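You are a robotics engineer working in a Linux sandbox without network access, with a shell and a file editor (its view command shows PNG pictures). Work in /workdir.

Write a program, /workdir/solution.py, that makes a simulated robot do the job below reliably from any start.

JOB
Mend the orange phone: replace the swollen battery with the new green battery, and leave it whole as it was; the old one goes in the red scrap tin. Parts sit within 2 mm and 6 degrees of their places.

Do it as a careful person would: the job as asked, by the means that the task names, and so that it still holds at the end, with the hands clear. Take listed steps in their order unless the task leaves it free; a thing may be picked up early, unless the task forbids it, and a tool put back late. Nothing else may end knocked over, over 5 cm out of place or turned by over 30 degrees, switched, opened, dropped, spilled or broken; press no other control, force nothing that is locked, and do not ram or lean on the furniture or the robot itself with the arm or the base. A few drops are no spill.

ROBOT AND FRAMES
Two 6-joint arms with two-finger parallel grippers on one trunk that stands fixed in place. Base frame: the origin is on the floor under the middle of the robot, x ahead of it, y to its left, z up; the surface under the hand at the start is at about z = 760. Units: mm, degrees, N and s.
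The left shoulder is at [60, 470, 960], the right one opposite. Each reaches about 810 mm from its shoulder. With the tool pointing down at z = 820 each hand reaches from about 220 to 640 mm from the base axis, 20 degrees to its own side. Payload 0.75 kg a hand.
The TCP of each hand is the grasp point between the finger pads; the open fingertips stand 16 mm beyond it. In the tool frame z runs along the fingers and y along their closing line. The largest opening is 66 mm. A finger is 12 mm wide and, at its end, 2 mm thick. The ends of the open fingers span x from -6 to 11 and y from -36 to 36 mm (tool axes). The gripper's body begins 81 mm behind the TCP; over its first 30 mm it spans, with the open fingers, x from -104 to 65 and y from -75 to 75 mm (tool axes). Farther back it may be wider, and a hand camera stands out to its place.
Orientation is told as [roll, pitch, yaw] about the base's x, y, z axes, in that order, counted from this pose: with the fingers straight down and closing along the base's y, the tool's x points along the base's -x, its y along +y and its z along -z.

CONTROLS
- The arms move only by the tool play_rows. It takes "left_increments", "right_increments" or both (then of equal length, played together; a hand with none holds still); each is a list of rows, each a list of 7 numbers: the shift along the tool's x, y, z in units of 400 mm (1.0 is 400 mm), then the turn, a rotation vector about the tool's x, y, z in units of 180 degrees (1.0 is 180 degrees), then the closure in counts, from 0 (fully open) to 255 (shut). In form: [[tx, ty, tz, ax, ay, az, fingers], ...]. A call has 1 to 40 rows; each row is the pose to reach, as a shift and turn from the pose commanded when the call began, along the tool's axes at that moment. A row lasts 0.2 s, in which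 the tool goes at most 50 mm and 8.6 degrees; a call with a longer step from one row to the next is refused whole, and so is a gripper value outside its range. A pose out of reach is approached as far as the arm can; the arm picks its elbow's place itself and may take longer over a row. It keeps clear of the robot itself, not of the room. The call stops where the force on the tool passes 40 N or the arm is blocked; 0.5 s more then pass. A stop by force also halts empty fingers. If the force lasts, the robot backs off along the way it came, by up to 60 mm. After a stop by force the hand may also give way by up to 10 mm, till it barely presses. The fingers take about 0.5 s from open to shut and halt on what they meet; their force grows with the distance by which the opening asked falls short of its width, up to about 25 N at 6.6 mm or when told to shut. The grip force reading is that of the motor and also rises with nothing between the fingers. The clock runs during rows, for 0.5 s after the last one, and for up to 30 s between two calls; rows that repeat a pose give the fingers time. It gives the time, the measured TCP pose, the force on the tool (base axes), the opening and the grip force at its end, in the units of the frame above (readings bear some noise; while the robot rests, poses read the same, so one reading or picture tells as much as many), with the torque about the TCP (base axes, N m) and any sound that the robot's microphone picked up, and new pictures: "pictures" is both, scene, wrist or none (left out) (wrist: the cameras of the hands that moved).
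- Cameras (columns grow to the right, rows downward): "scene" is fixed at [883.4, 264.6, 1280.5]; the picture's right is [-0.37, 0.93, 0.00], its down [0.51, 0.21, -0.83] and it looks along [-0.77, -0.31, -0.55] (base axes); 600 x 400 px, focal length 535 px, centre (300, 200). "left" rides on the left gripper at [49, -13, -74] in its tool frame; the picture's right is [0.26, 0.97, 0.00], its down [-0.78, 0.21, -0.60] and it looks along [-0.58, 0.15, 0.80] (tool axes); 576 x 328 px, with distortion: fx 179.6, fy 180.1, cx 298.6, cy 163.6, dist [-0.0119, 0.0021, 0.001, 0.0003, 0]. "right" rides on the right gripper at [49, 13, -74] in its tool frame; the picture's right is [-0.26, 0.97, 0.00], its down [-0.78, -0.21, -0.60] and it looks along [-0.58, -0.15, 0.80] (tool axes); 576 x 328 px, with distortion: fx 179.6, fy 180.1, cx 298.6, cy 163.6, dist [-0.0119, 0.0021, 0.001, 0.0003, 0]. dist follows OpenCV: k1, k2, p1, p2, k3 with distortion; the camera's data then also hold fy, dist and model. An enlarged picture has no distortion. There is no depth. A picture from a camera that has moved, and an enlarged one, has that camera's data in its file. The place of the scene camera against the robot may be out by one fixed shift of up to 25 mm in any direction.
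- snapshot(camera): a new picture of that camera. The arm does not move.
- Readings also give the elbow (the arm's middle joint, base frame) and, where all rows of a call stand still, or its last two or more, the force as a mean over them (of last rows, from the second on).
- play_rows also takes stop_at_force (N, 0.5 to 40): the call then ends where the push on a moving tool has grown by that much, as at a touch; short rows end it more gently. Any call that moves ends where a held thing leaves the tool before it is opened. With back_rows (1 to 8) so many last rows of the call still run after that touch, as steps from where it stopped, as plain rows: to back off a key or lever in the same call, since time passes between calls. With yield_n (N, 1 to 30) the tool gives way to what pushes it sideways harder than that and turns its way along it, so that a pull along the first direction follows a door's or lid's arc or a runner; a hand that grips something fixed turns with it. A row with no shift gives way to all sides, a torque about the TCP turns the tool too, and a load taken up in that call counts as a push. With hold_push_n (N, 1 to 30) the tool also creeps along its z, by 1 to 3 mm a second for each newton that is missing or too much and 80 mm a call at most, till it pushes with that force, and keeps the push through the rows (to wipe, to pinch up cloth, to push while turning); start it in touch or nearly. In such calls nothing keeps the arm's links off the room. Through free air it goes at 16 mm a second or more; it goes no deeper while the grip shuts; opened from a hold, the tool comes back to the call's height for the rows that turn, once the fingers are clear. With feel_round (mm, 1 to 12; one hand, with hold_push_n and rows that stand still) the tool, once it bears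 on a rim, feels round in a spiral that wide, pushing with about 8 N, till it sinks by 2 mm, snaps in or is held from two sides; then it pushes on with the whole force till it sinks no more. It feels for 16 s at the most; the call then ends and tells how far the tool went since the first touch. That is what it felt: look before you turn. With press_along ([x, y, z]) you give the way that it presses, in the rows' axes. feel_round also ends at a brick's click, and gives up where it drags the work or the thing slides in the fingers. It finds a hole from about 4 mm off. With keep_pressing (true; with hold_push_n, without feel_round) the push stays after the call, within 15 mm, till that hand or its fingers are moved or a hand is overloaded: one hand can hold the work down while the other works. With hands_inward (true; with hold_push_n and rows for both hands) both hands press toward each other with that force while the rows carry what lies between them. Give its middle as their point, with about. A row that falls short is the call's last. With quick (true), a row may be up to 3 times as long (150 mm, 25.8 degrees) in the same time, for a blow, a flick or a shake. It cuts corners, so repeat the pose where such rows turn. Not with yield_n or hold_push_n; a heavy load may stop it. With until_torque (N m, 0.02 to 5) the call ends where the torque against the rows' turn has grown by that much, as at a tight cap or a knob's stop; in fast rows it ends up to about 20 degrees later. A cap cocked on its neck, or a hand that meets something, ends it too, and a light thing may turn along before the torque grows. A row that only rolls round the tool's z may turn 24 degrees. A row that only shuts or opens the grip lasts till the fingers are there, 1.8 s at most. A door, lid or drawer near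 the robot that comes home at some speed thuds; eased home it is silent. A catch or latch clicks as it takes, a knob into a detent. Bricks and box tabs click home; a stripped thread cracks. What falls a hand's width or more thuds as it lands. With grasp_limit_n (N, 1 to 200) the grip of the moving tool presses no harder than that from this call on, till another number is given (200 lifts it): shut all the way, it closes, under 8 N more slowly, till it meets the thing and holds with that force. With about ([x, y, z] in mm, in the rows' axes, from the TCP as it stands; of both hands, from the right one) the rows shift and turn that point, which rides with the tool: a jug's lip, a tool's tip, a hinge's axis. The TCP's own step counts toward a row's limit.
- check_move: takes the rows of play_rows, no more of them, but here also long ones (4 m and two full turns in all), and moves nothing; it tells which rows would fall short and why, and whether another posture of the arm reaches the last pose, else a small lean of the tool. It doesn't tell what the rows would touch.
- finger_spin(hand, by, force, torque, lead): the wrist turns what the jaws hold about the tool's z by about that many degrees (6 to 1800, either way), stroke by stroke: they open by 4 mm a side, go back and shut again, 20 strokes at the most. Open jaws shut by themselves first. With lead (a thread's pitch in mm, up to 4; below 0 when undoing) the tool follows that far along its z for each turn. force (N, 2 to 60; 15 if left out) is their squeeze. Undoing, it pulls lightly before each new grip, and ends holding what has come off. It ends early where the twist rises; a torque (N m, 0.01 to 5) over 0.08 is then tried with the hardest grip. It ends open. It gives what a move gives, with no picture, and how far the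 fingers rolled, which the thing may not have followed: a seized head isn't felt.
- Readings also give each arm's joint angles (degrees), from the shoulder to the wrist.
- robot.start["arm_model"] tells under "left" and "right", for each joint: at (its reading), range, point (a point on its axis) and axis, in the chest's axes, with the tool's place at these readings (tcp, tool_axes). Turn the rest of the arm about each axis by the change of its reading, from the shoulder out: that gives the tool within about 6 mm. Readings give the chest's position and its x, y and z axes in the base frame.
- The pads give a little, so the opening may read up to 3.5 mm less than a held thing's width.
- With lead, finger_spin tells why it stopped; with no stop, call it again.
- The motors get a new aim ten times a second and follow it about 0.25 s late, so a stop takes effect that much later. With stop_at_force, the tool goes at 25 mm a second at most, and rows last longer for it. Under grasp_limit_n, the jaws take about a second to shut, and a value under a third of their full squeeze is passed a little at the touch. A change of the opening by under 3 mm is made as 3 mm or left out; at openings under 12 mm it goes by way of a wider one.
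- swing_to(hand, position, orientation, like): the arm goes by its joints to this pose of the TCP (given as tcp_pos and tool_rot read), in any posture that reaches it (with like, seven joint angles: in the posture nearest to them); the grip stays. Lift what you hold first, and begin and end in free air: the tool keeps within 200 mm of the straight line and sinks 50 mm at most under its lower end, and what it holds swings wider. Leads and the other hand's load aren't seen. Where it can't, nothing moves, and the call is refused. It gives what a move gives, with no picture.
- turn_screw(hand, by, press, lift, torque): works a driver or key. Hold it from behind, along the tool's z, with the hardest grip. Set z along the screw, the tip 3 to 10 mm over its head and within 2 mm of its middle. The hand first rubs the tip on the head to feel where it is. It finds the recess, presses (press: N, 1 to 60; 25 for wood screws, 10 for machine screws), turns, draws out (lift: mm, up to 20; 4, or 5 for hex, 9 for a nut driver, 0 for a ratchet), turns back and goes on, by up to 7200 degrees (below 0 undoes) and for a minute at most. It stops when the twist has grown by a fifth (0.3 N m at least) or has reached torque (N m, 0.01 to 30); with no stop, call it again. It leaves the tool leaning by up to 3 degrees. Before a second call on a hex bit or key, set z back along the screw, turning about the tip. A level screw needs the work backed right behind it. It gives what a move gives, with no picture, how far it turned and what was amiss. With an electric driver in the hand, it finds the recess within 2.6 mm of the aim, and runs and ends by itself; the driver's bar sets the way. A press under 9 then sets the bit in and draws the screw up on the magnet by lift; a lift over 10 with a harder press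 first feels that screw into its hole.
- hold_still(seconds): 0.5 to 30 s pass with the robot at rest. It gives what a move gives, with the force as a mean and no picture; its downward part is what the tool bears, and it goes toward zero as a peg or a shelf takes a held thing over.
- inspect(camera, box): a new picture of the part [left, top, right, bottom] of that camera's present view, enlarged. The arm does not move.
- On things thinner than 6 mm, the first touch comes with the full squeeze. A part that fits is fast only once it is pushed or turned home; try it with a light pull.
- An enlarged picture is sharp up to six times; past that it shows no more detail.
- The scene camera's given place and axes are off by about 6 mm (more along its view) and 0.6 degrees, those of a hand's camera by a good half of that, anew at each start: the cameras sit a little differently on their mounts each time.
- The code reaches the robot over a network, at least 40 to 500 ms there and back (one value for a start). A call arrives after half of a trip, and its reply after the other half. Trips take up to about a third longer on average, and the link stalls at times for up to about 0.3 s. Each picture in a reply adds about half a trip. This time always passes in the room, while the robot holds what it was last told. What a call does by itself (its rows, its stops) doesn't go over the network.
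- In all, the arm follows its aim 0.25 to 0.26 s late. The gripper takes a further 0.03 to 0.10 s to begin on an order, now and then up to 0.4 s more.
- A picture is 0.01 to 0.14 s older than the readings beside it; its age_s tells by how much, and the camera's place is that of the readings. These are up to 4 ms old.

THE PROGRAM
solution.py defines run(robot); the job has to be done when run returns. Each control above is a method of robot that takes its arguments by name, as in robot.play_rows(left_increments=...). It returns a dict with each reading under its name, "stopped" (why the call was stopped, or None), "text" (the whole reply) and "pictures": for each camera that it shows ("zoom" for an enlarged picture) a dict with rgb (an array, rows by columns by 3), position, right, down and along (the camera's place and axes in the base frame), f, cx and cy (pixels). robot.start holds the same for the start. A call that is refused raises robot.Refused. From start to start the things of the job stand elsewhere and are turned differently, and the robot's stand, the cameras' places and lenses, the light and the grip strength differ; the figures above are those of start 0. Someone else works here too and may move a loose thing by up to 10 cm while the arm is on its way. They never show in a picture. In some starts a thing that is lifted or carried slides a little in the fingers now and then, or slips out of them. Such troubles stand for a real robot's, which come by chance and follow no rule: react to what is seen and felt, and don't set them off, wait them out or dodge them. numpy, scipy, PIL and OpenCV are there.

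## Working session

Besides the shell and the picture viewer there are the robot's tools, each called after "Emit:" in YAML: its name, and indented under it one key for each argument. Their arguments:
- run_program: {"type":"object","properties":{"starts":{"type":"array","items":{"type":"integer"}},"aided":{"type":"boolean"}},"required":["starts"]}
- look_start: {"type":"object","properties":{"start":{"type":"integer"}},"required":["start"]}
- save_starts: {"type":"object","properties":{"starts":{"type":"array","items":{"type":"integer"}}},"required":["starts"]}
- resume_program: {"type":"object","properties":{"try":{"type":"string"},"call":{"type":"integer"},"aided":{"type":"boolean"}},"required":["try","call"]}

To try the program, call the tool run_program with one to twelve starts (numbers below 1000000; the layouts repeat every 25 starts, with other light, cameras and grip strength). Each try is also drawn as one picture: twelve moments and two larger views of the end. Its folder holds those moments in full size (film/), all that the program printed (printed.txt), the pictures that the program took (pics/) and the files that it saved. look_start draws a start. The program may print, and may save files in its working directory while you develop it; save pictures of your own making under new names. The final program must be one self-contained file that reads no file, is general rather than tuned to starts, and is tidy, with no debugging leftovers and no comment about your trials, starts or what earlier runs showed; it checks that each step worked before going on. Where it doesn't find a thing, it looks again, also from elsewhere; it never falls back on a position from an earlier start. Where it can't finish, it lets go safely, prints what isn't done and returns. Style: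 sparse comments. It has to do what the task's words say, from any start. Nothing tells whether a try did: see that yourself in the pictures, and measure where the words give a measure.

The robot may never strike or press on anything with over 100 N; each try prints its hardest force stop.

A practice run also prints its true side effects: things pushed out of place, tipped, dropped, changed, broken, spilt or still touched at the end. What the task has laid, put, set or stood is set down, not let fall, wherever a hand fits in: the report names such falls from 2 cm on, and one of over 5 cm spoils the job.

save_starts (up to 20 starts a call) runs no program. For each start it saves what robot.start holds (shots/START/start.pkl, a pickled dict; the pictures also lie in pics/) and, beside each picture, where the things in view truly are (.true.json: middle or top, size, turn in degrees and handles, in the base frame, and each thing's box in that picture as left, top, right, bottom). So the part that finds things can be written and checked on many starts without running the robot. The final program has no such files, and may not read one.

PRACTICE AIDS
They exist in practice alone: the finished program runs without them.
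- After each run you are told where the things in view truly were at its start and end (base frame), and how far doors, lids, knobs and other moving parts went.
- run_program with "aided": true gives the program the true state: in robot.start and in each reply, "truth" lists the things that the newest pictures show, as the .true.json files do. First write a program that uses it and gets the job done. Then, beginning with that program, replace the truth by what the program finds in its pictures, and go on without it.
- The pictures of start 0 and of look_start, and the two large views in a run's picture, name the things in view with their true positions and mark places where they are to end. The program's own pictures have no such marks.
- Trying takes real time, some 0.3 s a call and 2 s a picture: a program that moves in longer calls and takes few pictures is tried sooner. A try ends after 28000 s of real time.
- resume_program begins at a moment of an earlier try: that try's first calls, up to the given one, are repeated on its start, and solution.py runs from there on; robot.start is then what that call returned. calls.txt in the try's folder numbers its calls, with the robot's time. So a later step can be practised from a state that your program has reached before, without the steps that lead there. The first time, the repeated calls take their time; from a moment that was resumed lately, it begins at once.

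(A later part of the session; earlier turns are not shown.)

```bash
cd /workdir && sed -n 420,1000p solution.py
```

```text
            T, share = fit(pic, T, kind.edges, (4, 3), sigma)
            if share > 0.4 and score + share > 1.1:
                found.append((score + share, T))
    return found


SAG = np.array([0, 0.5, 0.1, 0, 0, 0])
BAND = np.array([0.15, 1.0, 0.4, 0.15, 0.15, 0.12])
NEGLIGIBLE = np.array([0.04, 0.04, 0.08, 0.15, 0.12, 0.25])
STIFFNESS = np.array([1.3, 4.5, 3.7, 0.9, 2.6, 0.15])
SPARE = np.array([10, 4, 5, 10, 5, 12])
EASY = np.array([50, 30, 80, 0, 70, 0])
STRAIGHT_ELBOW = 18
WIDE = 66
TOUCH = 6
GENTLE, FIRM = 10, 200
BULGES = np.array([(-108, -15, -97), (-108, 15, -97), (50, 0, -75), (0, -55, -50), (0, 55, -50)])
STAND_FRONT, STAND_TOP = 215, 820


class Chain:
    """Kinematics of one arm's six joints, out to the fingertips."""

    def __init__(s, start, side):
        m = start['arm_model'][side]
        s.used = use = np.linalg.norm(m['axis'], axis=1) > 0.5
        s.at, s.range = np.array(m['at'])[use], np.array(m['range'])[use]
        s.point = np.array(m['point'])[use] + start['chest position']
        s.axis = np.array(m['axis'])[use]
        s.axis /= np.linalg.norm(s.axis, axis=1)[:, None]
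        s.tip = frame(upright(m['tool_axes']), np.add(m['tcp'], start['chest position'])) @ TIP
        middle = s.point[4] + s.axis[4] * ((s.point[5] - s.point[4]) @ s.axis[4])
        s.wrist = apply(inv(s.tip), middle)
        s.links = np.linalg.norm([s.point[2] - s.point[1], middle - s.point[2]], axis=1)
        s.zeros = s.posture(s.fk(EASY))
        s.signs = np.sign((s.posture(s.fk(EASY + 2)) - s.zeros + 180) % 360 - 180)

    def forward(s, q):
        T, axes, points = np.eye(4), [], []
        turns = Rotation.from_rotvec(s.axis * (q - s.at)[:, None], degrees=True).as_matrix()
        for a, p, R in zip(s.axis, s.point, turns):
            axes.append(T[:3, :3] @ a)
            points.append(apply(T, p))
            T = T @ frame(R, p - R @ p)
        T, axes = T @ s.tip, np.array(axes)
        return T, np.vstack([np.cross(axes, T[:3, 3] - points).T * np.pi / 180, axes.T]), points

    def fk(s, q):
        return s.forward(q)[0]

    def posture(s, T):
        """The joint angles in closed form, but for their zeros and signs; None out of reach."""
        x, y, h = T[:3, :3] @ s.wrist + T[:3, 3] - s.point[1]
        upper, fore = s.links
        chord = math.hypot(x, y, h)
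        if not 150 < chord < upper + fore - 1:
            return None
        azimuth, slope = math.atan2(y, x), math.acos(h / chord)
        shoulder = slope - math.acos((upper ** 2 + chord ** 2 - fore ** 2) / (2 * upper * chord))
        elbow = slope + math.acos((fore ** 2 + chord ** 2 - upper ** 2) / (2 * fore * chord))
        c, n, C, N = math.cos(azimuth), math.sin(azimuth), math.cos(elbow), math.sin(elbow)
        R = np.array([[c * C, n * C, -N], [-n, c, 0], [c * N, n * N, C]]) @ T[:3, :3]
        return np.degrees([azimuth, shoulder, elbow - shoulder, math.atan2(R[1, 2], R[0, 2]),
                           math.acos(min(R[2, 2], 1)), math.atan2(R[2, 1], -R[2, 0])])

    def guess(s, T):
        angles = s.posture(T)
        return None if angles is None else (EASY + s.signs * (angles - s.zeros) + 180) % 360 - 180

    def strain(s, poses, twists):
        """Near zero for easy poses, above one near a limit of the arm, low over the stand or with much turning."""
        cost = 0
        for T in poses:
            q, P = s.guess(T), apply(T, BULGES)
            headroom = P[P[:, 0] < STAND_FRONT, 2].min(initial=np.inf) - STAND_TOP
            if not s.within(q, SPARE) or abs(q[3]) > 85 or q[4] < 14 or headroom < 15:
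                return np.inf
            cost += max(1 - (s.range[1, 1] - q[1] - SPARE[1]) / 18, 0) ** 2 + 0.5 * (q[5] / 150) ** 8 + (q[3] / 70) ** 4
            cost += 3 * (headroom < 48)
            twists.append(q[5] - q[0])
        return cost + (np.ptp(twists) / 170) ** 4

    def ik(s, T, q=None):
        q = s.guess(T) if q is None else q
        if q is None:
            return None
        for _ in range(40):
            A, J, _ = s.forward(q)
            e = error(T, A)
            if np.abs(e).max() < 0.003:
                return q
            step = np.linalg.solve(J.T @ J + 1e-4 * np.eye(6), J.T @ e)
            q = q + step * min(1, 20 / np.abs(step).max())
        return None

    def nearest(s, T):
        """The joint angles for a pose, or for one close by if it lies just out of reach; else None."""
        chord = apply(T, s.wrist) - s.point[1]
        length = np.linalg.norm(chord)
        q = s.ik(frame(p=-chord / length * np.clip(length + 5 - s.links.sum(), 0, 20)) @ T)
        return np.clip(q, s.range[:, 0] + 2, s.range[:, 1] - 2) if s.within(q, -1) else None

    def within(s, q, margin):
        return q is not None and np.all((q > s.range[:, 0] + margin) & (q < s.range[:, 1] - margin))


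class Rig:
    """Both hands; `catches` counts the latches heard to take, less those heard to let go."""

    def __init__(s, robot):
        s.robot, s.catches = robot, 0
        s.hands = [Hand(s, side) for side in ('left', 'right')]

    def call(s, control, **arguments):
        reply = getattr(s.robot, control)(**arguments)
        heard = ' '.join(line for line in reply['text'].split('\n') if line.startswith('heard'))
        s.catches += heard.count('snap') - heard.count('pop')
        return reply

    def play(s, paths, hold=0, **options):
        """Plays a list of commanded poses for each hand given."""
        count = max(map(len, paths.values())) + hold
        for first in range(0, count, 40):
            part = {h: (p + p[-1:] * count)[first:min(first + 40, count)] for h, p in paths.items()}
            reply = s.call('play_rows', **options, **{h.side + '_increments': h.rows(p) for h, p in part.items()})
            lost = bool(reply['stopped']) or 'out of reach' in reply['text']
            for h in s.hands:
                reset = bool(reply['stopped']) or (lost and h in part)
                h.update(reply, None if reset else part[h][-1] if h in part else h.command)
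            if lost:
                raise Trouble(reply['stopped'] or 'a pose was out of reach')

    def load(s, forces):
        """Adds a force to what each given hand exerts, by bending its joints' aims."""
        bends = {h: force @ h.chain.forward(h.q)[1][:3] * 0.18 / np.pi / STIFFNESS for h, force in forces.items()}
        s.play({h: h.ramp(h.aim + bend, 4) for h, bend in bends.items()}, hold=3)

    def relax(s, *hands):
        if hands:
            s.play({h: h.ramp(h.q - SAG, 6) for h in hands}, hold=1)


class Hand:
    """T is the fingertips' pose: the motors' reading, put right in lean and height by what the camera saw."""

    def __init__(s, rig, side):
        s.rig, s.side = rig, side
        start = rig.robot.start
        s.chain = Chain(start, side)
        s.asked, s.span, s.skew, s.lift = WIDE, 0, np.eye(3), 0
        s.update(start, None)
        s.view = Picture(start['pictures'][side])
        s.mount = s.told_mount = inv(s.T) @ s.view.place

    @property
    def T(s):
        return frame(s.skew @ s.reading[:3, :3], s.reading[:3, 3] + (0, 0, s.lift))

    def raw(s, T):
        return frame(s.skew.T @ T[:3, :3], T[:3, 3] - (0, 0, s.lift))

    def true_up(s, T):
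        """Takes the measure from a thing seen flat on the bench, and gives its pose anew."""
        seen = inv(s.T) @ T
        s.skew = level(T)[:3, :3] @ T[:3, :3].T @ s.skew
        s.lift += BENCH - (s.T @ seen)[2, 3]
        return s.T @ seen

    def strain(s, *poses):
        return s.chain.strain([s.raw(T) for T in poses], [])

    def effort(s, T):
        """The strain of a pose that is reached from the present one."""
        return s.chain.strain([s.raw(T)], [s.q[5] - s.q[0]])

    def update(s, reply, command):
        def read(name):
            return reply[f'{s.side}_{name}']
        s.reading = pose(*read('tcp_pos'), *read('tool_rot')) @ DOWN @ TIP
        s.force = np.array(reply.get(s.side + '_mean force', read('ft_force')), float)
        s.opening = read('opening')
        angles = np.array(read('joint angles'))[s.chain.used]
        q = s.chain.ik(s.reading, angles)
        q = angles if q is None else q
        aim = None if command is None else s.chain.ik(command, q)
        if aim is None:
            aim, s.slack = q, np.clip(SAG, -BAND, BAND)
        else:
            s.slack = np.clip(s.slack + aim - s.aim - (q - s.q), -BAND, BAND)
        s.q, s.aim, s.command = q, aim, s.reading if command is None else command

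    def rows(s, path):
        start = TIP @ inv(s.command)
        fingers = int(round(255 * (1 - s.asked / WIDE)))
        steps = [undelta(start @ T @ inv(TIP)) for T in path]
        return [[*map(float, x[:3] / 400), *map(float, x[3:] / 180), fingers] for x in steps]

    def ramp(s, aim, speed=8):
        """Commands that lead gently from the present joint aims to these."""
        x = undelta(inv(s.command) @ s.chain.fk(aim))
        n = int(max(np.linalg.norm(x[:3]) / speed, np.linalg.norm(x[3:]) / 4)) + 1
        return [s.chain.fk(s.aim + (aim - s.aim) * k / n) for k in range(1, n + 1)]

    def travel(s, *goals, speed=25, load=np.zeros((1, 3))):
        """Goes along straight lines, higher where a load would swing down, and leads each joint by its friction's lag."""
        q, T, slack, path = s.q, s.reading, s.slack, []
        surplus = s.aim - (q + slack - SAG)
        for end in (s.chain.nearest(s.raw(goal)) for goal in goals):
            if end is None:
                raise Trouble(f'the {s.side} hand cannot reach there')
            goal = s.chain.fk(end)
            n = int(max(np.linalg.norm(goal[:3, 3] - T[:3, 3]) / speed, np.abs(end - q).max() / 5, 2)) + 1
            last = q
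            for t in np.arange(1, n + 1) / n:
                guess = q + (end - q) * t
                via = frame(s.chain.fk(guess)[:3, :3], T[:3, 3] + (goal - T)[:3, 3] * t)
                dip = np.dot([apply(A, load)[:, 2].min() for A in (T, goal, via)], (1 - t, t, -1))
                here = s.chain.ik(raised(via, max(dip, 0)), guess)
                here = here if s.chain.within(here, 1.5) else guess
                slack = np.clip(slack + 3 * (here - last), -BAND, BAND)
                surplus, last = surplus * 0.5, here
                path.append(s.chain.fk(here + slack - SAG + surplus))
            q, T = end, goal
        s.rig.play({s: smoothed(s.command, path)}, hold=1)

    def flex(s):
        """Bends a straight elbow by itself, since any other move leaves open which way it gives."""
        if s.q[2] < STRAIGHT_ELBOW:
            path = s.ramp(s.aim + (0, 0, STRAIGHT_ELBOW + 12 - s.q[2], 0, 0, 0), 20)
            if path[-1][2, 3] > BENCH + 60:
                s.rig.play({s: path}, hold=1)

    def nudge(s, goal, gain=0.75):
        """One correction toward a goal. Tells whether the tips bear on something that keeps them from sinking."""
        height, end = s.T[2, 3], s.chain.ik(s.raw(goal), s.q)
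        if not s.chain.within(end, 1):
            raise Trouble(f'the {s.side} hand cannot reach there')
        e = end - s.q
        step = np.where(np.abs(e) > NEGLIGIBLE, e * gain + (np.sign(e) * BAND - s.slack) * 0.7, 0)
        s.rig.play({s: s.ramp(s.aim + step, 15)})
        return s.force[2] > (TOUCH if s.T[2, 3] > max(height - 0.4, goal[2, 3]) else 2 * TOUCH)

    def settle(s, goal, tolerance):
        """Corrects until the tips are within these bounds along, across and above the goal."""
        axes = level(goal @ DOWN)[:3, :3]
        for _ in range(12):
            e = error(s.T, goal)
            if np.all(np.abs(e[:3] @ axes) < tolerance) and np.abs(e[3:]).max() < 1.2 or s.nudge(goal):
                break

    def lower(s, goal, step=1.5):
        """Sinks toward the goal in short steps until it bears on something."""
        for _ in range(30):
            above = s.T[2, 3] - goal[2, 3]
            if above < 0.3 or s.nudge(raised(goal, max(above - step / 0.75, 0))):
                break

    def jaws(s, opening, squeeze=FIRM):
        s.asked = opening
        s.rig.play({s: [s.command]}, hold=5 if opening == 0 else 3, grasp_limit_n=squeeze)

    def holds(s):
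        return abs(s.opening + 0.5 - s.span) < 3

    def picture(s, around=None, margin=10):
        """The camera's whole view, or the part round these points enlarged."""
        s.view.place = s.T @ s.mount
        if around is None:
            data = s.rig.call('snapshot', camera=s.side)['pictures'][s.side]
        else:
            full = np.array(s.view.rgb.shape[1::-1])
            uv = np.clip(s.view.pixels(around), 0, full)
            lo, hi = uv.min(0) - margin, uv.max(0) + margin
            size = full * np.clip(((hi - lo) / full).max(), 1 / 6, 1)
            lo = np.clip((lo + hi - size) / 2, 0, full - size)
            data = s.rig.call('inspect', camera=s.side, box=[int(x) for x in (*lo, *(lo + size))])['pictures']['zoom']
        return s.masked(Picture(data), s.T)

    def masked(s, pic, T):
        pic.place, pic.hidden[:] = T @ s.mount, 0
        for side in (-1, 1):
            pic.hide(apply(T, finger_corners(s.opening, side)))
        return pic

    def would_see(s, T, P, body):
        """Which points would show with the tips at this pose and a body in the way."""
        s.masked(s.view, T).hide(body)
        return s.view.shows(s.view.pixels(P))

    def calibrate(s, earlier):
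        """Finds where the camera really sits from its view of the open fingers, and gives the share of their edges found.

        The fingers are dark and stay put in the picture, so each pixel is taken from the lightest view so far.
        """
        s.mount = s.told_mount
        pic = s.picture(apply(s.T, finger_edges(WIDE)(None)[0]), 22)
        earlier.append(pic.rgb)
        merged = Picture({**pic.data, 'rgb': np.max(earlier, axis=0)})
        merged.place = pic.place
        shape, span = finger_edges(s.opening), np.arange(-18, 19, 2)
        T = best_shift(merged, s.T, shape, lattice(span, span, span), 5)
        T, share = fit(merged, T, shape, (8, 4, 3, 2), (50, 50, 50, 2, 2, 2))
        s.mount = inv(T) @ pic.place
        return share


def smoothed(start, path):
    """The path with poses put in where a step would be too long for one row."""
    out = []
    for T in path:
        x = undelta(inv(start) @ T)
        n = int(max(np.linalg.norm(x[:3]) / 40, np.linalg.norm(x[3:]) / 8)) + 1
        out += [start @ delta(x * k / n) for k in range(1, n + 1)]
        start = T
    return out


class Thing:
    """A thing where it was last seen; `place` is its pose in the hand or the phone that has it, if any.

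    `misses` counts the looks that failed, `upsets` the drops and failed grips after which it may lie askew.
    Its `grips` also serve to seat it, its `spares` only to move it. Its `kind` is its `back` while it lies upside down,
    which shows in that its `prints`, the patches that bear print on its front, are blank.
    """

    def __init__(s, name, kind, back=None, z=BENCH, prints=(), grips=(), spares=(), seat=None, pull=None, squeeze=FIRM):
        s.name, s.kind, s.front, s.back, s.seat, s.pull = name, kind, kind, back, seat, pull
        s.prints, s.grips, s.spares, s.squeeze = prints, list(grips), list(spares), squeeze
        s.within, s.place, s.misses, s.upsets = None, pose(420, 60, z), 1, 0

    @property
    def T(s):
        return s.place if s.within is None else s.within.T @ s.place

    @T.setter
    def T(s, T):
        s.place = T if s.within is None else inv(s.within.T) @ T

    def pass_to(s, within):
        T, s.within = s.T, within
        s.T = T

    def upper_side(s, pic, T):
        ink, shown = np.transpose([printed(pic, T, *where) for where in s.prints])
        return s.front if ink.max() > 0.03 else s.back if shown.min() > 0.5 else s.kind

    def clamped(s):
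        """The pose with its sides flat between the jaws that hold it."""
        G = inv(s.place) @ DOWN
        turn = pose(yaw=90 * round(heading(G) / 90))
        G = inv(turn) @ G
        return s.within.T @ inv(turn @ tips(G[0, 3], 0, G[2, 3], -math.degrees(math.asin(G[2, 0]))))

    def box(s):
        return apply(s.T, s.kind.corners)

    def footprint(s, T):
        return apply(pose(*T[:2, 3], BENCH, yaw=heading(T)), s.kind.sole)

    def gap(s, P):
        """The distance of points from the thing's box, below zero inside it."""
        local = apply(inv(level(s.T)), P)
        out = np.maximum(s.kind.low - local, local - s.kind.high)
        out[..., 2] = local[..., 2] - s.kind.top
        return np.linalg.norm(np.maximum(out, 0), axis=-1) + np.minimum(out.max(-1), 0)

    def tried(s, grip):
        """Makes a grip dearer, and after an upset all grips at the same place."""
        def spot(G):
            return G[0, 3], s.kind.span(G)

        for known in (s.grips, s.spares):
            known[:] = [(cost + 0.4 * (G is grip) + 0.7 * (s.upsets and spot(G) == spot(grip)), G) for cost, G in known]

    def covers(s, T):
        return s.gap(np.r_[T[:2, 3], BENCH]) < 0


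def cast(eye, P, z):
    """Where points appear at this height, seen from the eye."""
    return eye + (P - eye) * (z - eye[2]) / (P[..., 2:] - eye[2])


def at_height(pic, T, z):
    return pose(*cast(pic.place[:3, 3], T[:3, 3], z), yaw=heading(T))


class Bench:
    """A map of how far each place on the bench is from its edge and from clutter."""
    XS, YS = np.arange(150, 700, CELL), np.arange(-450, 520, CELL)

    def __init__(s, pic, things):
        P = lattice(s.XS, s.YS, (BENCH,)).reshape(len(s.XS), -1, 3)
        rgb = cv2.medianBlur(sample(pic.rgb, pic.pixels(P), outside=0), 5)
        total = rgb.sum(-1) + 30
        covered = np.zeros(total.shape, np.uint8)
        for thing in things:
            cells = s.cells(cast(pic.place[:3, 3], thing.box(), BENCH))
            cv2.fillConvexPoly(covered, cv2.convexHull(cells.astype(np.int32)), 1)
        beside = (cv2.dilate(covered, square(31)) > 0) & (total > 60)
        covered = cv2.dilate(covered, square(17)) > 0
        beside &= ~covered
        hue, light = (rgb[..., 0] - rgb[..., 1]) / total, total / np.median(total[beside])
        even = cv2.morphologyEx(light, cv2.MORPH_GRADIENT, square(5)) < 0.2
        bare = even & (light > 0.68) & (np.abs(hue - np.median(hue[beside])) < 0.05)
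        labels = cv2.connectedComponents(cv2.morphologyEx((bare | covered).astype(np.uint8), cv2.MORPH_OPEN, square(9)))[1]
        bare = labels == np.bincount(labels[covered]).argmax()
        holes = cv2.connectedComponents((~bare).astype(np.uint8))[1]
        bare |= ~np.isin(holes, holes[cv2.erode((~bare).astype(np.uint8), square(8)) > 0])
        hull = np.zeros(total.shape, np.uint8)
        cv2.fillConvexPoly(hull, cv2.convexHull(np.argwhere(bare & ~covered)[:, ::-1].astype(np.int32)), 1)
        s.room = cv2.distanceTransform(np.pad(hull * bare, 1), cv2.DIST_L2, 5)[1:-1, 1:-1] * CELL
        s.ends = s.YS[np.flatnonzero(hull.any(0))[[0, -1]]]
        s.shift = np.zeros(3)

    def cells(s, P):
        return (P[..., 1::-1] - (s.YS[0], s.XS[0])) / CELL

    def margin(s, P):
        return sample(s.room, s.cells(P - s.shift), outside=0)

    def past_ends(s, T, radius):
        return max(T[1, 3] + radius - s.ends[1], s.ends[0] + radius - T[1, 3], 0)


HOLD = tips(30, 0, 3.5, 32)
BAY = pose(-10, 0, 6.5)
CARRY = BENCH + 36
PLAY = 11
SURE = 1.55


def grips(places, height, pitches, yaws=(0, 180), cost=0):
    """Poses of the fingertips on a thing, each with a cost that grows along the lists."""
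    return [(cost + 0.5 * i + 0.1 * j + 0.3 * k, tips(u, 0, height + 5 * abs(math.sin(math.radians(p))), p, yaw))
            for i, u in enumerate(places) for j, p in enumerate(pitches) for k, yaw in enumerate(yaws)]


@functools.cache
def somersault(kind):
    """The fingertips' poses that grip a flat part by one end, that stand it on the other and that lay it over."""
    u, stand = kind.middle + min(kind.high[0] - kind.middle - 6.5, 26), kind.high[0] - 6.5
    arm = u - kind.low[0] - 0.5
    up = [tips(stand, 0, 12 + arm * math.sin(math.radians(a)), 33 - a) for a in (0, 30, 60, 93)]
    over = [tips(stand + 2 + arm * math.cos(a), 0, arm * math.sin(a), math.degrees(a) / 4 - 83)
            for a in np.linspace(math.radians(93), math.pi - math.asin(12 / arm), 7)]
    return tips(u, 0, 4.5, 33), up, over


def crowding(gap, least, ample):
    return np.where(gap < least, np.inf, 3 * rise(gap, ample, least) ** 2)


def cheapest(options, what):
    best = min(options, key=lambda option: option[0], default=(np.inf,))
    if best[0] == np.inf:
        raise Trouble('found no ' + what)
    return best


class Site:
    """The things on the bench, and the choice of places, hands and grips for them."""

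    def __init__(s, hands):
        s.hands, s.bench = hands, None
        pitches = (10, 0, 20, -10, 30, -20)
        handling = dict(grips=grips((0,), 1.6, pitches), seat=BAY, pull=tips(-2, 0, 1.8, 18, 180), prints=[(-22, 22, 12)],
                        spares=grips((-14, 12), 1.6, pitches, cost=1.2) + grips((0,), 1.6, pitches, (90, -90), 1.5))
        s.phone = Thing('phone', SHUT, grips=grips((0, 14), 2.5, (0, 10, -10, 20, 30, -20)), squeeze=GENTLE)
        s.door = Thing('door', DOOR, DOOR_BACK, prints=[(-51, -39, 9), (9, 21, 9)], grips=grips((-8,), 0.7, (20, 10, 30, 0), (180,)),
                       spares=grips((-8, -32, 14), 0.7, pitches, (180, 0), 0.6), seat=pose(z=9), pull=tips(-8, 0, 1.2, 21, 180))
        s.old = Thing('swollen battery', OLD, OLD_BACK, **handling)
        s.new = Thing('new battery', NEW, NEW_BACK, BENCH + REST.top, **handling)
        s.tin, s.rest = Thing('tin', TIN), Thing('battery rest', REST)
        s.things = [s.phone, s.new, s.tin, s.door, s.old, s.rest]
        for part in (s.door, s.old):
            s.assign(part, s.phone, part.seat)

    def assign(s, thing, within, place):
        thing.within, thing.place, thing.misses, thing.upsets = within, place, 0, 0
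        s.phone.kind = shut_phone(s.door.place) if s.door.within is s.phone else OPEN

    def lying(s, but=None):
        return [thing for thing in s.things if thing.within is None and thing is not but]

    def held(s, hand):
        return next((thing for thing in s.things if thing.within is hand), None)

    def clear(s, thing):
        return all(other.gap(thing.footprint(thing.T)).min() > 8 for other in s.lying(but=thing))

    def doubtful(s, thing, T):
        """The label in the empty bay looks much like the swollen battery."""
        return thing is s.old and thing.within is None and s.phone.covers(T)

    def find(s, pic, thing, near, reach, tilt, least=0):
        found = [f for f in candidates(pic, thing.kind, near, reach, tilt) if f[0] > least]
        return max(found, key=lambda f: f[0] - 0.3 * s.doubtful(thing, f[1]))[1] if found else None

    def spot(s, pic, thing, near, reach):
        """A thing's level pose as seen from afar, where other green things may pass for the new battery; else None."""
        T = s.find(pic, thing, near, reach, 3, SURE if thing is s.new and not thing.upsets else 0)
        return None if T is None else at_height(pic, T, near[2, 3])

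    def still_shut(s, pic):
        """Tells whether the whole phone lies where its door was laid, and if so takes note of that."""
        T = s.find(pic, Thing('phone', SHUT), at_height(pic, s.door.T, BENCH), 130, 3, SURE)
        if T is not None:
            s.phone.T = at_height(pic, T, BENCH)
            s.assign(s.door, s.phone, s.door.seat)
        return T is not None

    def scrapped(s):
        overhang = s.tin.gap(s.old.box() * (1, 1, 0)).max()
        return overhang < 3 and (s.old.T - s.tin.T)[2, 3] < (9 if overhang < -2 else 6)

    def places(s, thing, headings, centre=(400, 20), span=(140, 300)):
        """Level poses on the bench that are free for a thing, each with a cost for being cramped."""
        middles = lattice(*(c + np.arange(-r, r + 1, 10) for c, r in zip(centre, span)), (BENCH,))
        found = []
        for yaw in headings:
            R = pose(yaw=yaw)[:3, :3]
            P = middles[:, None] + thing.kind.sole @ R.T
            cost = crowding(s.bench.margin(P).min(1), 12, 50)
            for other in s.lying(but=thing):
                cost += crowding(other.gap(P).min(1), 10, 45)
            found += [(c, frame(R, p)) for c, p in zip(cost, middles) if c < np.inf]
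        return found

    def clearances(s, thing, T, grip):
        """The other things, each with its distance from the open fingers."""
        fingers = [finger_corners(thing.kind.span(grip) + PLAY, side, (0, 8, 16, 24, 32)) for side in (-1, 1)]
        P = apply(T @ grip, np.vstack(fingers))
        return [(other, other.gap(P).min()) for other in s.lying(but=thing) if not other.covers(T)]

    def hindrance(s, thing, T, grip):
        return sum(3 * rise(gap, 12, 0) ** 2 for _, gap in s.clearances(thing, T, grip))

    def overtopped(s, thing, grip):
        """By how much the things near the open fingers stand higher than the one to be gripped."""
        tops = [other.box()[:, 2].max() for other, gap in s.clearances(thing, thing.T, grip) if gap < 12]
        return np.clip(max(tops, default=0) - thing.box()[:, 2].max(), 0, 20)

    def hemming(s, thing, grip, near):
        """The other things this near the open fingers, if the thing lies flat on the bench beside them."""
        if thing.within or any(other.covers(thing.T) for other in s.lying(but=thing)):
            return []
        return [other for other, gap in s.clearances(thing, thing.T, grip)
                if gap < near and lean_of(thing.T) < (20 if other is s.tin else 9)]

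    def way_out(s, hand, thing, grip):
        """The shift along the closing line that gives a thing the most room."""
        def room(shift):
            T = thing.T @ frame(p=shift * grip[:3, 1])
            sole = thing.footprint(T)
            gap = min(s.bench.margin(sole).min() + 8, *(other.gap(sole).min() for other in s.lying(but=thing)))
            return gap - abs(shift) / 5 - 2 * s.hindrance(thing, T, grip) - hand.strain(level(T) @ grip)

        return max((0, -12, 12, -20, 20), key=room)

    def route(s, thing, start, goals, seating=False):
        """The best way to bring a thing to one of the goals: its cost, the hand, the grip and the goal."""
        best = np.inf, None, None, None
        ways = [(cost + hand.strain(start @ grip, goal @ grip), hand, grip, goal)
                for hand in s.hands for cost, grip in thing.grips + thing.spares * (not seating) for goal in goals]
        for cost, hand, grip, goal in sorted(ways, key=lambda way: way[0]):
            if cost >= best[0]:
                break
            cost += s.hindrance(thing, start, grip) + s.hindrance(thing, goal, grip)
            best = min(best, (cost, hand, grip, goal), key=lambda way: way[0])
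        return best

    def stopover(s, thing, goals, seating):
        """A place to change hands or grips on the way to the goals."""
        places = sorted(s.places(thing, range(0, 360, 30), span=(140, 120)), key=lambda place: place[0] + place[1][0, 3] / 100)
        ways = ((cost + s.route(thing, thing.T, [T])[0] + s.route(thing, T, goals, seating)[0], T) for cost, T in places[:700:7])
        return cheapest(ways, f'way to carry the {thing.name}')[1]

    def roles(s, T):
        """The cost of opening the phone at this pose, the hand that holds it down and the hand that pulls."""
        return min(((holder.strain(T @ HOLD) + max(worker.strain(T @ part.seat @ part.pull) for part in (s.door, s.old)), holder, worker)
```

View /workdir/pics/ends.png

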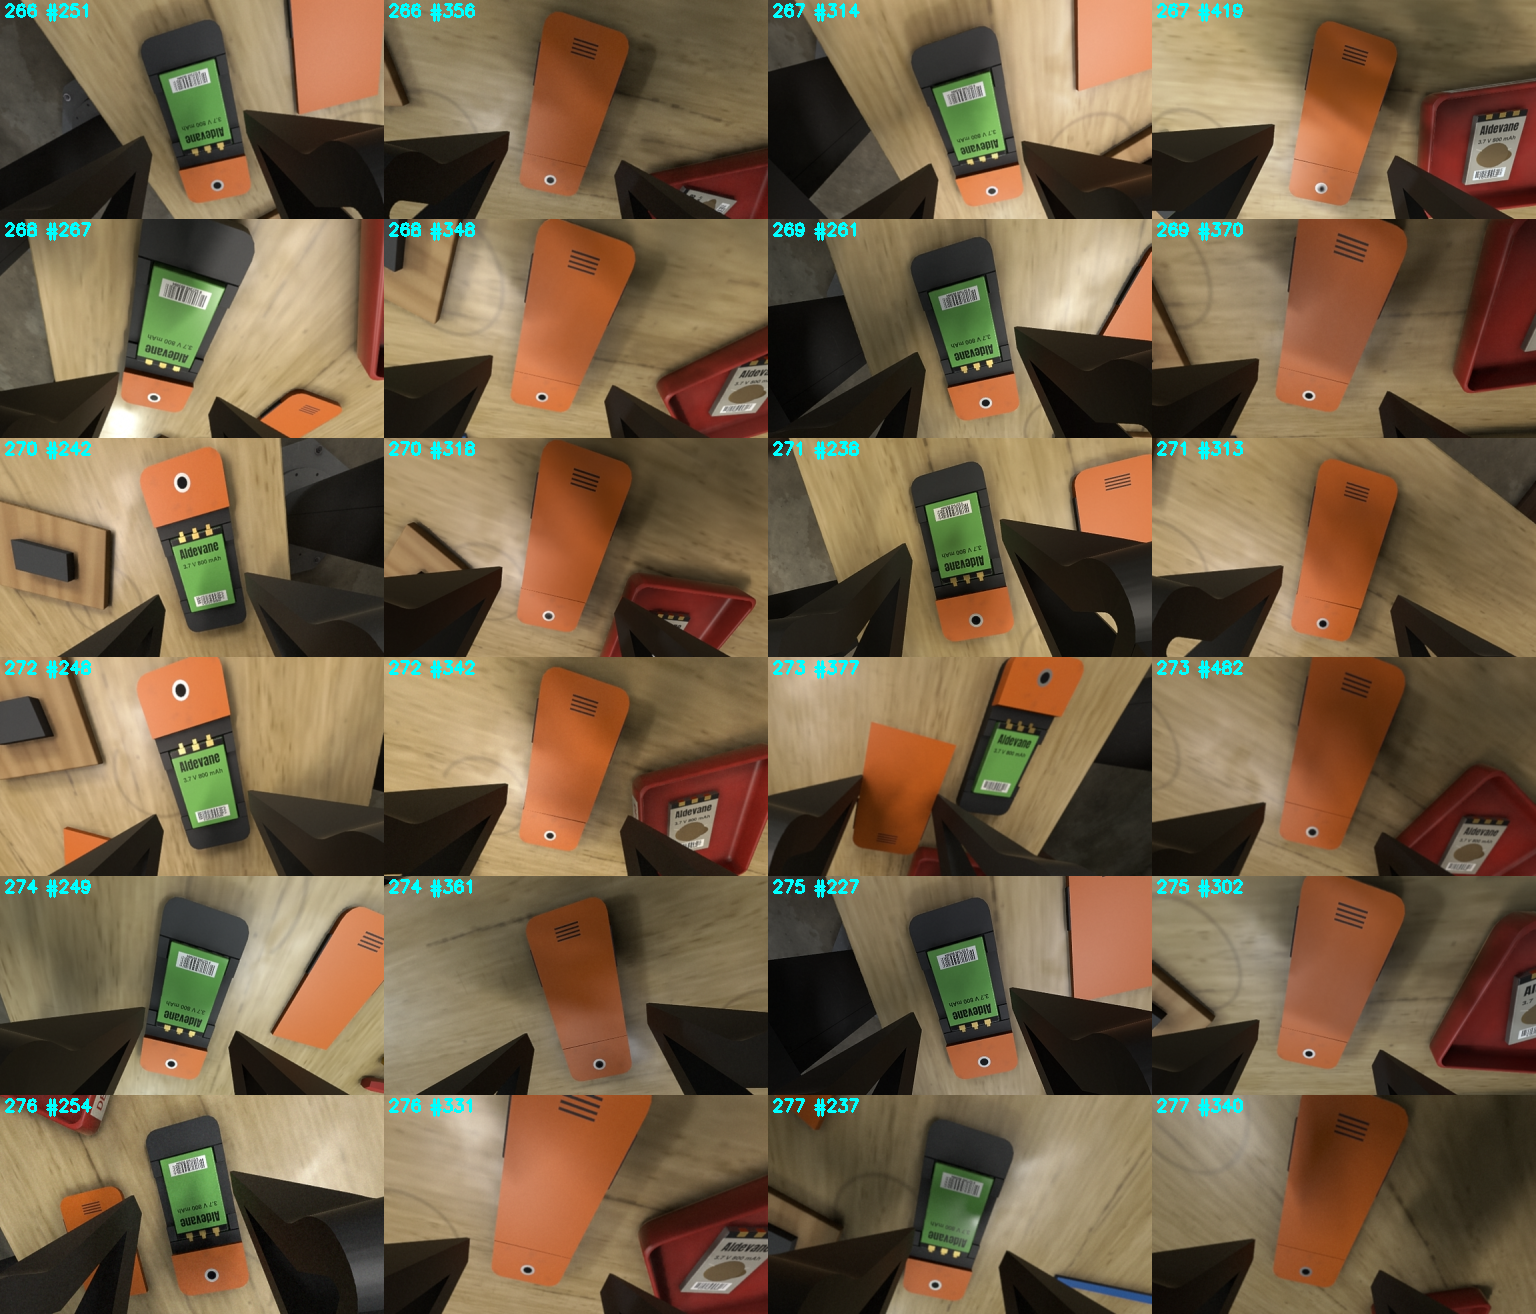

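```bash
cd /workdir && sed -n 1000,1330p solution.py
```

```text
        return min(((holder.strain(T @ HOLD) + max(worker.strain(T @ part.seat @ part.pull) for part in (s.door, s.old)), holder, worker)
                    for holder, worker in (s.hands, s.hands[::-1])), key=lambda roles: roles[0])

    def in_tin(s):
        return [level(s.tin.T) @ pose(z=4, yaw=yaw) for yaw in range(0, 360, 30)]

    def workplace(s):
        """A pose of the phone that both hands reach well, near to the tin and the new battery."""
        def onward(T):
            worker, pull = s.roles(T)[2], s.old.pull
            to_tin = min(worker.strain(T @ BAY @ pull, goal @ pull) for goal in s.in_tin())
            return min(to_tin, 3) + min(s.route(s.new, s.new.T, [T @ BAY], True)[0], 4) + min(s.route(s.phone, s.phone.T, [T])[0], 5)

        headings = [side + turn for side in (-90, 90) for turn in range(-40, 41, 10)]
        places = [(cost + s.roles(T)[0] + s.hindrance(s.phone, T, HOLD), T) for cost, T in s.places(s.phone, headings, (360, 0), (100, 100))
                  if s.roles(T)[0] < np.inf]
        places = sorted(places, key=lambda place: place[0])[:600:3]
        return cheapest(((cost + onward(T), T) for cost, T in places), 'place on the bench that both hands reach')[1]

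    def aside(s, thing, onward=lambda T: 0):
        """A free place near the hand for what it holds."""
        hand, T = thing.within, thing.T
        grip = inv(thing.place)
        places = [(cost + onward(P), P) for cost, P in s.places(thing, heading(T) + np.arange(-90, 91, 30))]
        return cheapest(((cost + 2 * hand.effort(P @ grip) + np.linalg.norm((P - T)[:2, 3]) / 150 + (1 - P[:3, 0] @ T[:3, 0]) / 2, P)
                         for cost, P in places), f'free place for the {thing.name}')[1]

    def turning(s, kind, T):
        """The cost of turning a part over at this pose, the hand for it and the pose with the end to be gripped ahead."""
        def cost(hand, A):
            path = [A @ G for G in (grip, up[1], over[0], over[-1])]
            return 2 * hand.strain(*path) + rise(s.bench.margin(apply(A, [(140, 0, 0), (kind.low[0] - 84, 0, 0)])), 30, 0).sum()

        grip, up, over = somersault(kind)
        return min(((cost(hand, A), hand, A) for hand in s.hands for A in (T, kind.end_for_end(T))), key=lambda way: way[0])

    def lookout(s, part):
        """Where to hold a part near its seat so that the hand sees most of the phone; after a miss, a new place."""
        hand, grip, seat = part.within, inv(part.place), s.phone.T @ part.seat
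        marks = np.vstack(list(OPEN.patches.values()))[::5]
        P = apply(raised(s.phone.T, OPEN.face), marks * (1, 1, 0))
        options = []
        for u, v in lattice(range(-45, 46, 15), range(-75, 76, 25)):
            T = pose(*seat[:2, 3], CARRY, yaw=heading(seat)) @ pose(u, v)
            unseen = np.average(~hand.would_see(T @ grip, P, apply(T, part.kind.corners)), weights=np.abs(marks[:, 2]))
            overhang = rise(s.bench.margin(apply(T, part.kind.sole)).min(), 25, 0)
            way = np.linalg.norm((T - part.T)[:2, 3])
            options.append((5 * (unseen + overhang) + hand.effort(T @ grip) + way / 300 + s.phone.misses * (way < 40), T))
        return cheapest(options, 'view of the phone')[1]

    def near(s, thing, home):
        """The free place nearest to where a thing lay."""
        places = s.places(thing, [heading(home)], home[:2, 3], (100, 100))
        return cheapest(((cost + np.linalg.norm((T - home)[:2, 3]) / 4, T) for cost, T in places), f'free place for the {thing.name}')[1]

    def backdrops(s, hand):
        """A few poses, well apart, in which a hand's camera has bare bench behind the open fingers; the best first."""
        edges, options, chosen = finger_edges(WIDE)(None)[0][::5], [], []
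        for x, y, yaw in lattice(range(280, 481, 20), range(-240, 241, 20), range(-60, 61, 30)):
            T = tips(x, y, BENCH + 80, yaw=yaw)
            P = cast((T @ hand.mount)[:3, 3], apply(T, edges), BENCH)
            room = np.min([s.bench.margin(P)] + [other.gap(P) for other in s.lying()], axis=0)
            way = np.linalg.norm((T - hand.T)[:2, 3])
            options.append((10 * (rise(room, 50, 0) ** 2).mean() + hand.effort(T) + s.bench.past_ends(T, 110) / 20 + way / 500, T))
        for cost, T in sorted(options, key=lambda option: option[0]):
            if cost < np.inf and len(chosen) < 5 and all(moved(T, other, 50, 180) for other in chosen):
                chosen.append(T)
        return chosen

    def parking(s, hand, eye):
        """A pose to the hand's own side in which the arm hides the work least from the scene camera."""
        targets = np.vstack([lattice((300, 400, 500), (-100, 0, 100), (BENCH,))] + [thing.T[:3, 3] for thing in s.lying()])
        rays = (targets - eye) / np.linalg.norm(targets - eye, axis=1)[:, None]
        side = 1 if hand.side == 'left' else -1
        options = []
        for x, y, z in lattice((230, 300, 370, 440), (220, 280, 340), (960, 1060)):
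            T = tips(x, side * y, z)
            if hand.strain(T) < np.inf:
                joints = np.vstack([hand.chain.forward(hand.chain.guess(T))[2], T[:3, 3]])
                links = np.linspace(joints[1:-1], joints[2:], 6).reshape(-1, 1, 3)
                hidden = rise(np.linalg.norm(np.cross(links - eye, rays), axis=-1).min(0), 130, 40).sum()
                options.append((hidden + s.bench.past_ends(T, 70) / 10 + np.linalg.norm((x - 300, y - 280, z - 960)) / 200, T))
        return cheapest(options, 'place to park')[1]


LOOK = 45
ATTEMPTS = 18
PULLS = [(4, 0, 0)] + [(1.5, 0, 0)] * 5 + [(1.5, 1.5, 0)] * 7 + [(1, 1.5, 1.5)] * 16


class Job:
    def __init__(s, robot):
        s.robot, s.rig = robot, Rig(robot)
        s.hands = s.rig.hands
        s.site = site = Site(s.hands)
        s.phone, s.door, s.old, s.new, s.tin = site.phone, site.door, site.old, site.new, site.tin
        s.scene = Picture(robot.start['pictures']['scene'])
        s.shift, s.home = np.zeros(3), None

    # Seeing

    def glance(s, things, fresh=False):
        """Checks with the scene camera where these things lie, and gives those that it sees."""
        s.scene = Picture(s.rig.call('snapshot', camera='scene')['pictures']['scene'])
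        s.scene.place[:3, 3] += s.shift
        for held in filter(None, map(s.site.held, s.hands)):
            s.scene.hide(held.box())
        found = {thing: s.site.spot(s.scene, thing, thing.T, 330 if thing.misses else 130) for thing in things}
        for thing, T in found.items():
            if T is not None and (fresh or thing.misses or moved(T, thing.T) and moved(thing.kind.end_for_end(T), thing.T)):
                thing.T = T
        return [thing for thing in things if found[thing] is not None]

    def survey(s, fresh=False):
        """Finds the loose things again; the hands look for what stays missing."""
        things = [thing for thing in s.site.lying(but=s.site.rest) if thing is not s.old or thing.misses]
        found = s.glance(things, fresh)
        for thing in things:
            if thing.misses > (thing in found):
                s.hunt(thing)
        if s.new.within is None and not s.new.upsets and s.new.T[2, 3] > BENCH + REST.top - 4:
            s.site.rest.T = raised(level(s.new.T), BENCH - s.new.T[2, 3])

    def hunt(s, thing):
        stands = sorted(lattice((280, 380), (-200, -70, 70, 200)), key=lambda p: np.linalg.norm(p + (60, 0) - thing.T[:2, 3]))
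        for x, y in stands:
            hand = s.hands[int(y < 0)]
            s.fly(hand, tips(x, y, BENCH + 110))
            pic = s.view(hand)
            s.park(hand)
            for z in (thing.T[2, 3], BENCH):
                T = s.site.spot(pic, thing, pose(x + 60, y, z, yaw=heading(thing.T)), 180)
                if T is not None:
                    thing.T, thing.misses = T, 0
                    return
        raise Trouble(f'the {thing.name} is not to be seen')

    def view(s, hand, around=None, part=None):
        """A picture in which the part under the hand is measured anew and then left out."""
        part = part or s.site.held(hand)
        pic = hand.picture(around if around is None or part is None else np.vstack([around, part.box()]))
        if part:
            if part.within is hand:
                T, share = track(pic, [part.clamped()], part.kind, (0.3, 3, 2))
            else:
                T, share = track(pic, [part.T], part.kind, (2, 2, 10))
            if share > 0.5:
                part.T = T
            pic.hide(part.box())
        return pic

    def measure(s, pic, thing, T, tilt):
        """A thing's pose refined, and the share of its edges found. An upset part may lean or lie upside down, the door sit askew."""
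        upset = thing.upsets and thing is not s.phone
        turns = (15, 15, 20) if upset else (tilt, tilt, 20)
        start = T
        T, share = track(pic, [T], thing.kind, turns)
        if upset and thing.back:
            side = thing.upper_side(pic, T)
            if side is not thing.kind:
                thing.kind, T, share = side, facing(pic, at_height(pic, T, thing.T[2, 3]), side, thing.T), 0
        if share < (0.95 if upset else 0.8):
            leans = [at_height(pic, T, BENCH + 7) @ pose(roll=roll) for roll in (-28, 28)]
            leans += [level(T) @ pose(0, 0, 0, *lean) for lean in lattice((-14, 0, 14), (-14, 0, 14))]
            T, share = track(pic, [T] + (leans if upset else [level(T)]), thing.kind, turns)
        if upset and share < 0.9:
            T, share = track(pic, [T, facing(pic, T, thing.kind, T)], thing.kind, turns)
        if share < 0.88 and thing is s.phone is s.door.within:
            guesses = T, at_height(pic, T, thing.T[2, 3]), at_height(pic, start, thing.T[2, 3]), T @ pose(yaw=180)
            cap, offset, better = max((gauge(pic, guess) for guess in guesses), key=lambda result: result[2])
            if better > max(share + 0.1, 0.8):
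                T, share = cap, better
                s.site.assign(s.door, s.phone, offset @ s.door.seat)
        return T, share

    def look(s, hand, thing, reach=0, part=None):
        """Measures a thing from the hand; with a reach, after searching that far round where it should be."""
        T, tilt, share = thing.T, 1, 0
        truing = reach and thing is s.phone and not s.site.held(hand)
        if reach:
            pic = s.view(hand, part=part)
            for dz, tilt in ((0, 2), (10, 15), (-12, 2)):
                T = s.site.find(pic, thing, raised(thing.T, dz), reach, tilt)
                if T is not None:
                    break
        if T is None and lean_of(thing.T) > 12:
            T = thing.T
        if T is not None:
            pic = s.view(hand, apply(T, thing.kind.corners), part)
            T, share = s.measure(pic, thing, T, 15 if truing else tilt)
        if share <= (0.8 if share and s.site.doubtful(thing, T) else 0.62):
            thing.misses += 1
            raise Trouble(f'the {thing.name} is not where it was')
        if truing and share > 0.85 and lean_of(hand.raw(T)) < 10 and abs(T[2, 3] - BENCH) < 18:
            T = hand.true_up(T)
        thing.T, thing.misses = T, 0

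    def approach(s, hand, thing, go, reach=130):
        """Goes to where a thing should be and looks, until it is there."""
        for looks_left in (2, 1, 0):
            expected = thing.T
            go()
            try:
                s.look(hand, thing, reach)
            except Trouble:
                if not (looks_left and s.site.held(hand)):
                    raise
                s.glance([thing])
            else:
                if not moved(thing.T, expected, 30):
                    return
        raise Trouble(f'the {thing.name} does not stay put')

    def visit(s, thing):
        _, hand, grip, _ = cheapest([s.site.route(thing, thing.T, [thing.T])], f'way to reach the {thing.name}')
        s.approach(hand, thing, lambda: s.fly(hand, raised(level(thing.T) @ grip, LOOK + 15)))
        return hand

    # Moving

    def fly(s, hand, goal):
        way = [raised(T, BENCH + 70 - T[2, 3]) for T in (hand.T, goal) if T[2, 3] < BENCH + 62]
        hand.travel(*way, goal)

    def park(s, hand):
        hand.flex()
        goal = s.site.parking(hand, s.scene.place[:3, 3])
        if np.linalg.norm((goal - hand.T)[:3, 3]) > 30:
            hand.asked = WIDE
            s.fly(hand, goal)

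    def draw_clear(s, hand, thing, grip, near):
        """Slides a thing away from what hems it in, under one fingertip as the jaws close. Tells whether it did."""
        shift = s.site.hemming(thing, grip, near) and s.site.way_out(hand, thing, grip)
        if not shift:
            return False
        opening = min(2 * abs(shift) + hand.span / 2 + 4, WIDE)
        beside = level(thing.T) @ frame(grip[:3, :3], (thing.kind.middle or 0, 0, 0)) @ pose(0, np.sign(shift) * opening / 2)
        hand.travel(thing.T @ raised(grip, 34))
        hand.jaws(opening)
        hand.travel(raised(beside, 32))
        hand.settle(raised(beside, 26), (2, 2, 3))
        hand.lower(raised(beside, -12), 2.5)
        hand.jaws(opening - 2 * abs(shift))
        thing.T = level(thing.T) @ frame(p=shift * grip[:3, 1])
        hand.travel(raised(hand.T, 30))
        return True

    def take(s, hand, thing, grip, may_slide=True):
        sight = s.phone if thing is s.door and thing.within is s.phone else thing
        planned, hand.span = thing.T, thing.kind.span(grip)
        hand.asked = hand.span + PLAY
        s.approach(hand, sight, lambda: s.fly(hand, raised(thing.T @ grip, LOOK)), 35 if thing.within else 130)
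        if moved(thing.T, planned, 35):
            raise Trouble(f'the {thing.name} lies elsewhere')
        if thing.upsets and may_slide and s.draw_clear(hand, thing, grip, 2):
            return s.take(hand, thing, grip, may_slide=False)
        if 0 < thing.upsets < 5 and s.tin in s.site.hemming(thing, grip, 2):
            raise Trouble(f'the {thing.name} lies too close to the tin')
        above = thing.kind.top + 6 - grip[2, 3]
        hover = above + 4 + s.site.overtopped(thing, grip)
        for height, tolerance in [(above, (2, 2, 3))] + [(0, (1, 1, 0.7))] * 4:
            if hover:
                hand.travel(thing.T @ raised(grip, hover))
            hand.settle(thing.T @ raised(grip, height), tolerance)
            s.look(hand, sight)
            off = np.abs(error(inv(thing.T) @ hand.T, grip))
            if np.all(off < (2, 2, 1.2, 3, 4, 3)):
                break
            hover = off[2] + 2 if hand.force[2] > TOUCH else 0
            if hover and off[2] > height + tolerance[2] + 0.5:
                s.rig.relax(hand)
                if may_slide and s.draw_clear(hand, thing, grip, 12):
                    return s.take(hand, thing, grip, may_slide=False)
                hand.jaws(max(hand.asked - 4.5, hand.span + 2))
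        if np.any(off[:3] > (5, 4, 4 if thing.within is None and s.site.clear(thing) else 2.5)):
            raise Trouble(f'the fingers do not get to the {thing.name}')
        if hand.force[2] > 2 * TOUCH:
            s.rig.relax(hand)
        hand.jaws(0, FIRM if grip is HOLD else thing.squeeze)
        if not hand.holds():
            raise Trouble(f'the fingers missed the {thing.name}')
        s.look(hand, sight)

    def release(s, hand):
        if hand.asked == 0:
            s.rig.relax(hand)
            hand.jaws(min(hand.opening + PLAY, WIDE))
        thing = s.site.held(hand)
        if thing:
            thing.pass_to(None)
            thing.upsets = int(not s.site.clear(thing))
        if hand.T[2, 3] < BENCH + 45:
            hand.travel(raised(hand.T, BENCH + 55 - hand.T[2, 3]))

    def carry(s, thing, goal):
        """Brings a held thing over a goal, just high enough to clear all that lies on the bench."""
        hand = thing.within
        for T, speed in ((thing.T, 8), (goal, 15)):
            hand.travel(raised(T, CARRY - T[2, 3]) @ inv(thing.place), speed=speed, load=apply(thing.place, thing.kind.corners))
            if not hand.holds():
                raise Trouble(f'the {thing.name} has slipped')

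    def lay(s, thing, goal):
        hand = thing.within
        s.view(hand, thing.box())
        hand.travel(raised(goal, 9) @ inv(thing.place), speed=10)
        hand.lower(raised(goal, -12) @ inv(thing.place))
        s.release(hand)
        thing.T = goal
        s.look(hand, thing, 130)

    def put(s, thing, goal):
        s.carry(thing, goal)
        s.lay(thing, goal)

    def fetch(s, thing, goals, seating=False):
        """Takes a thing with a hand and a grip that get it to one of the goals, by way of a free place if need be."""
        awkward = seating and thing.within is None and thing.upsets > 1
        if awkward or s.site.route(thing, thing.T, goals, seating)[0] == np.inf:
            stop = s.site.stopover(thing, goals, seating)
            hand = s.fetch(thing, [stop])
            s.put(thing, stop)
            s.park(hand)
        cost, hand, grip, _ = cheapest([s.site.route(thing, thing.T, goals, seating)], f'grip for the {thing.name}')
        thing.tried(grip)
        try:
            s.take(hand, thing, grip)
        finally:
            thing.upsets += 1
        s.site.assign(thing, hand, inv(hand.T) @ thing.T)
```

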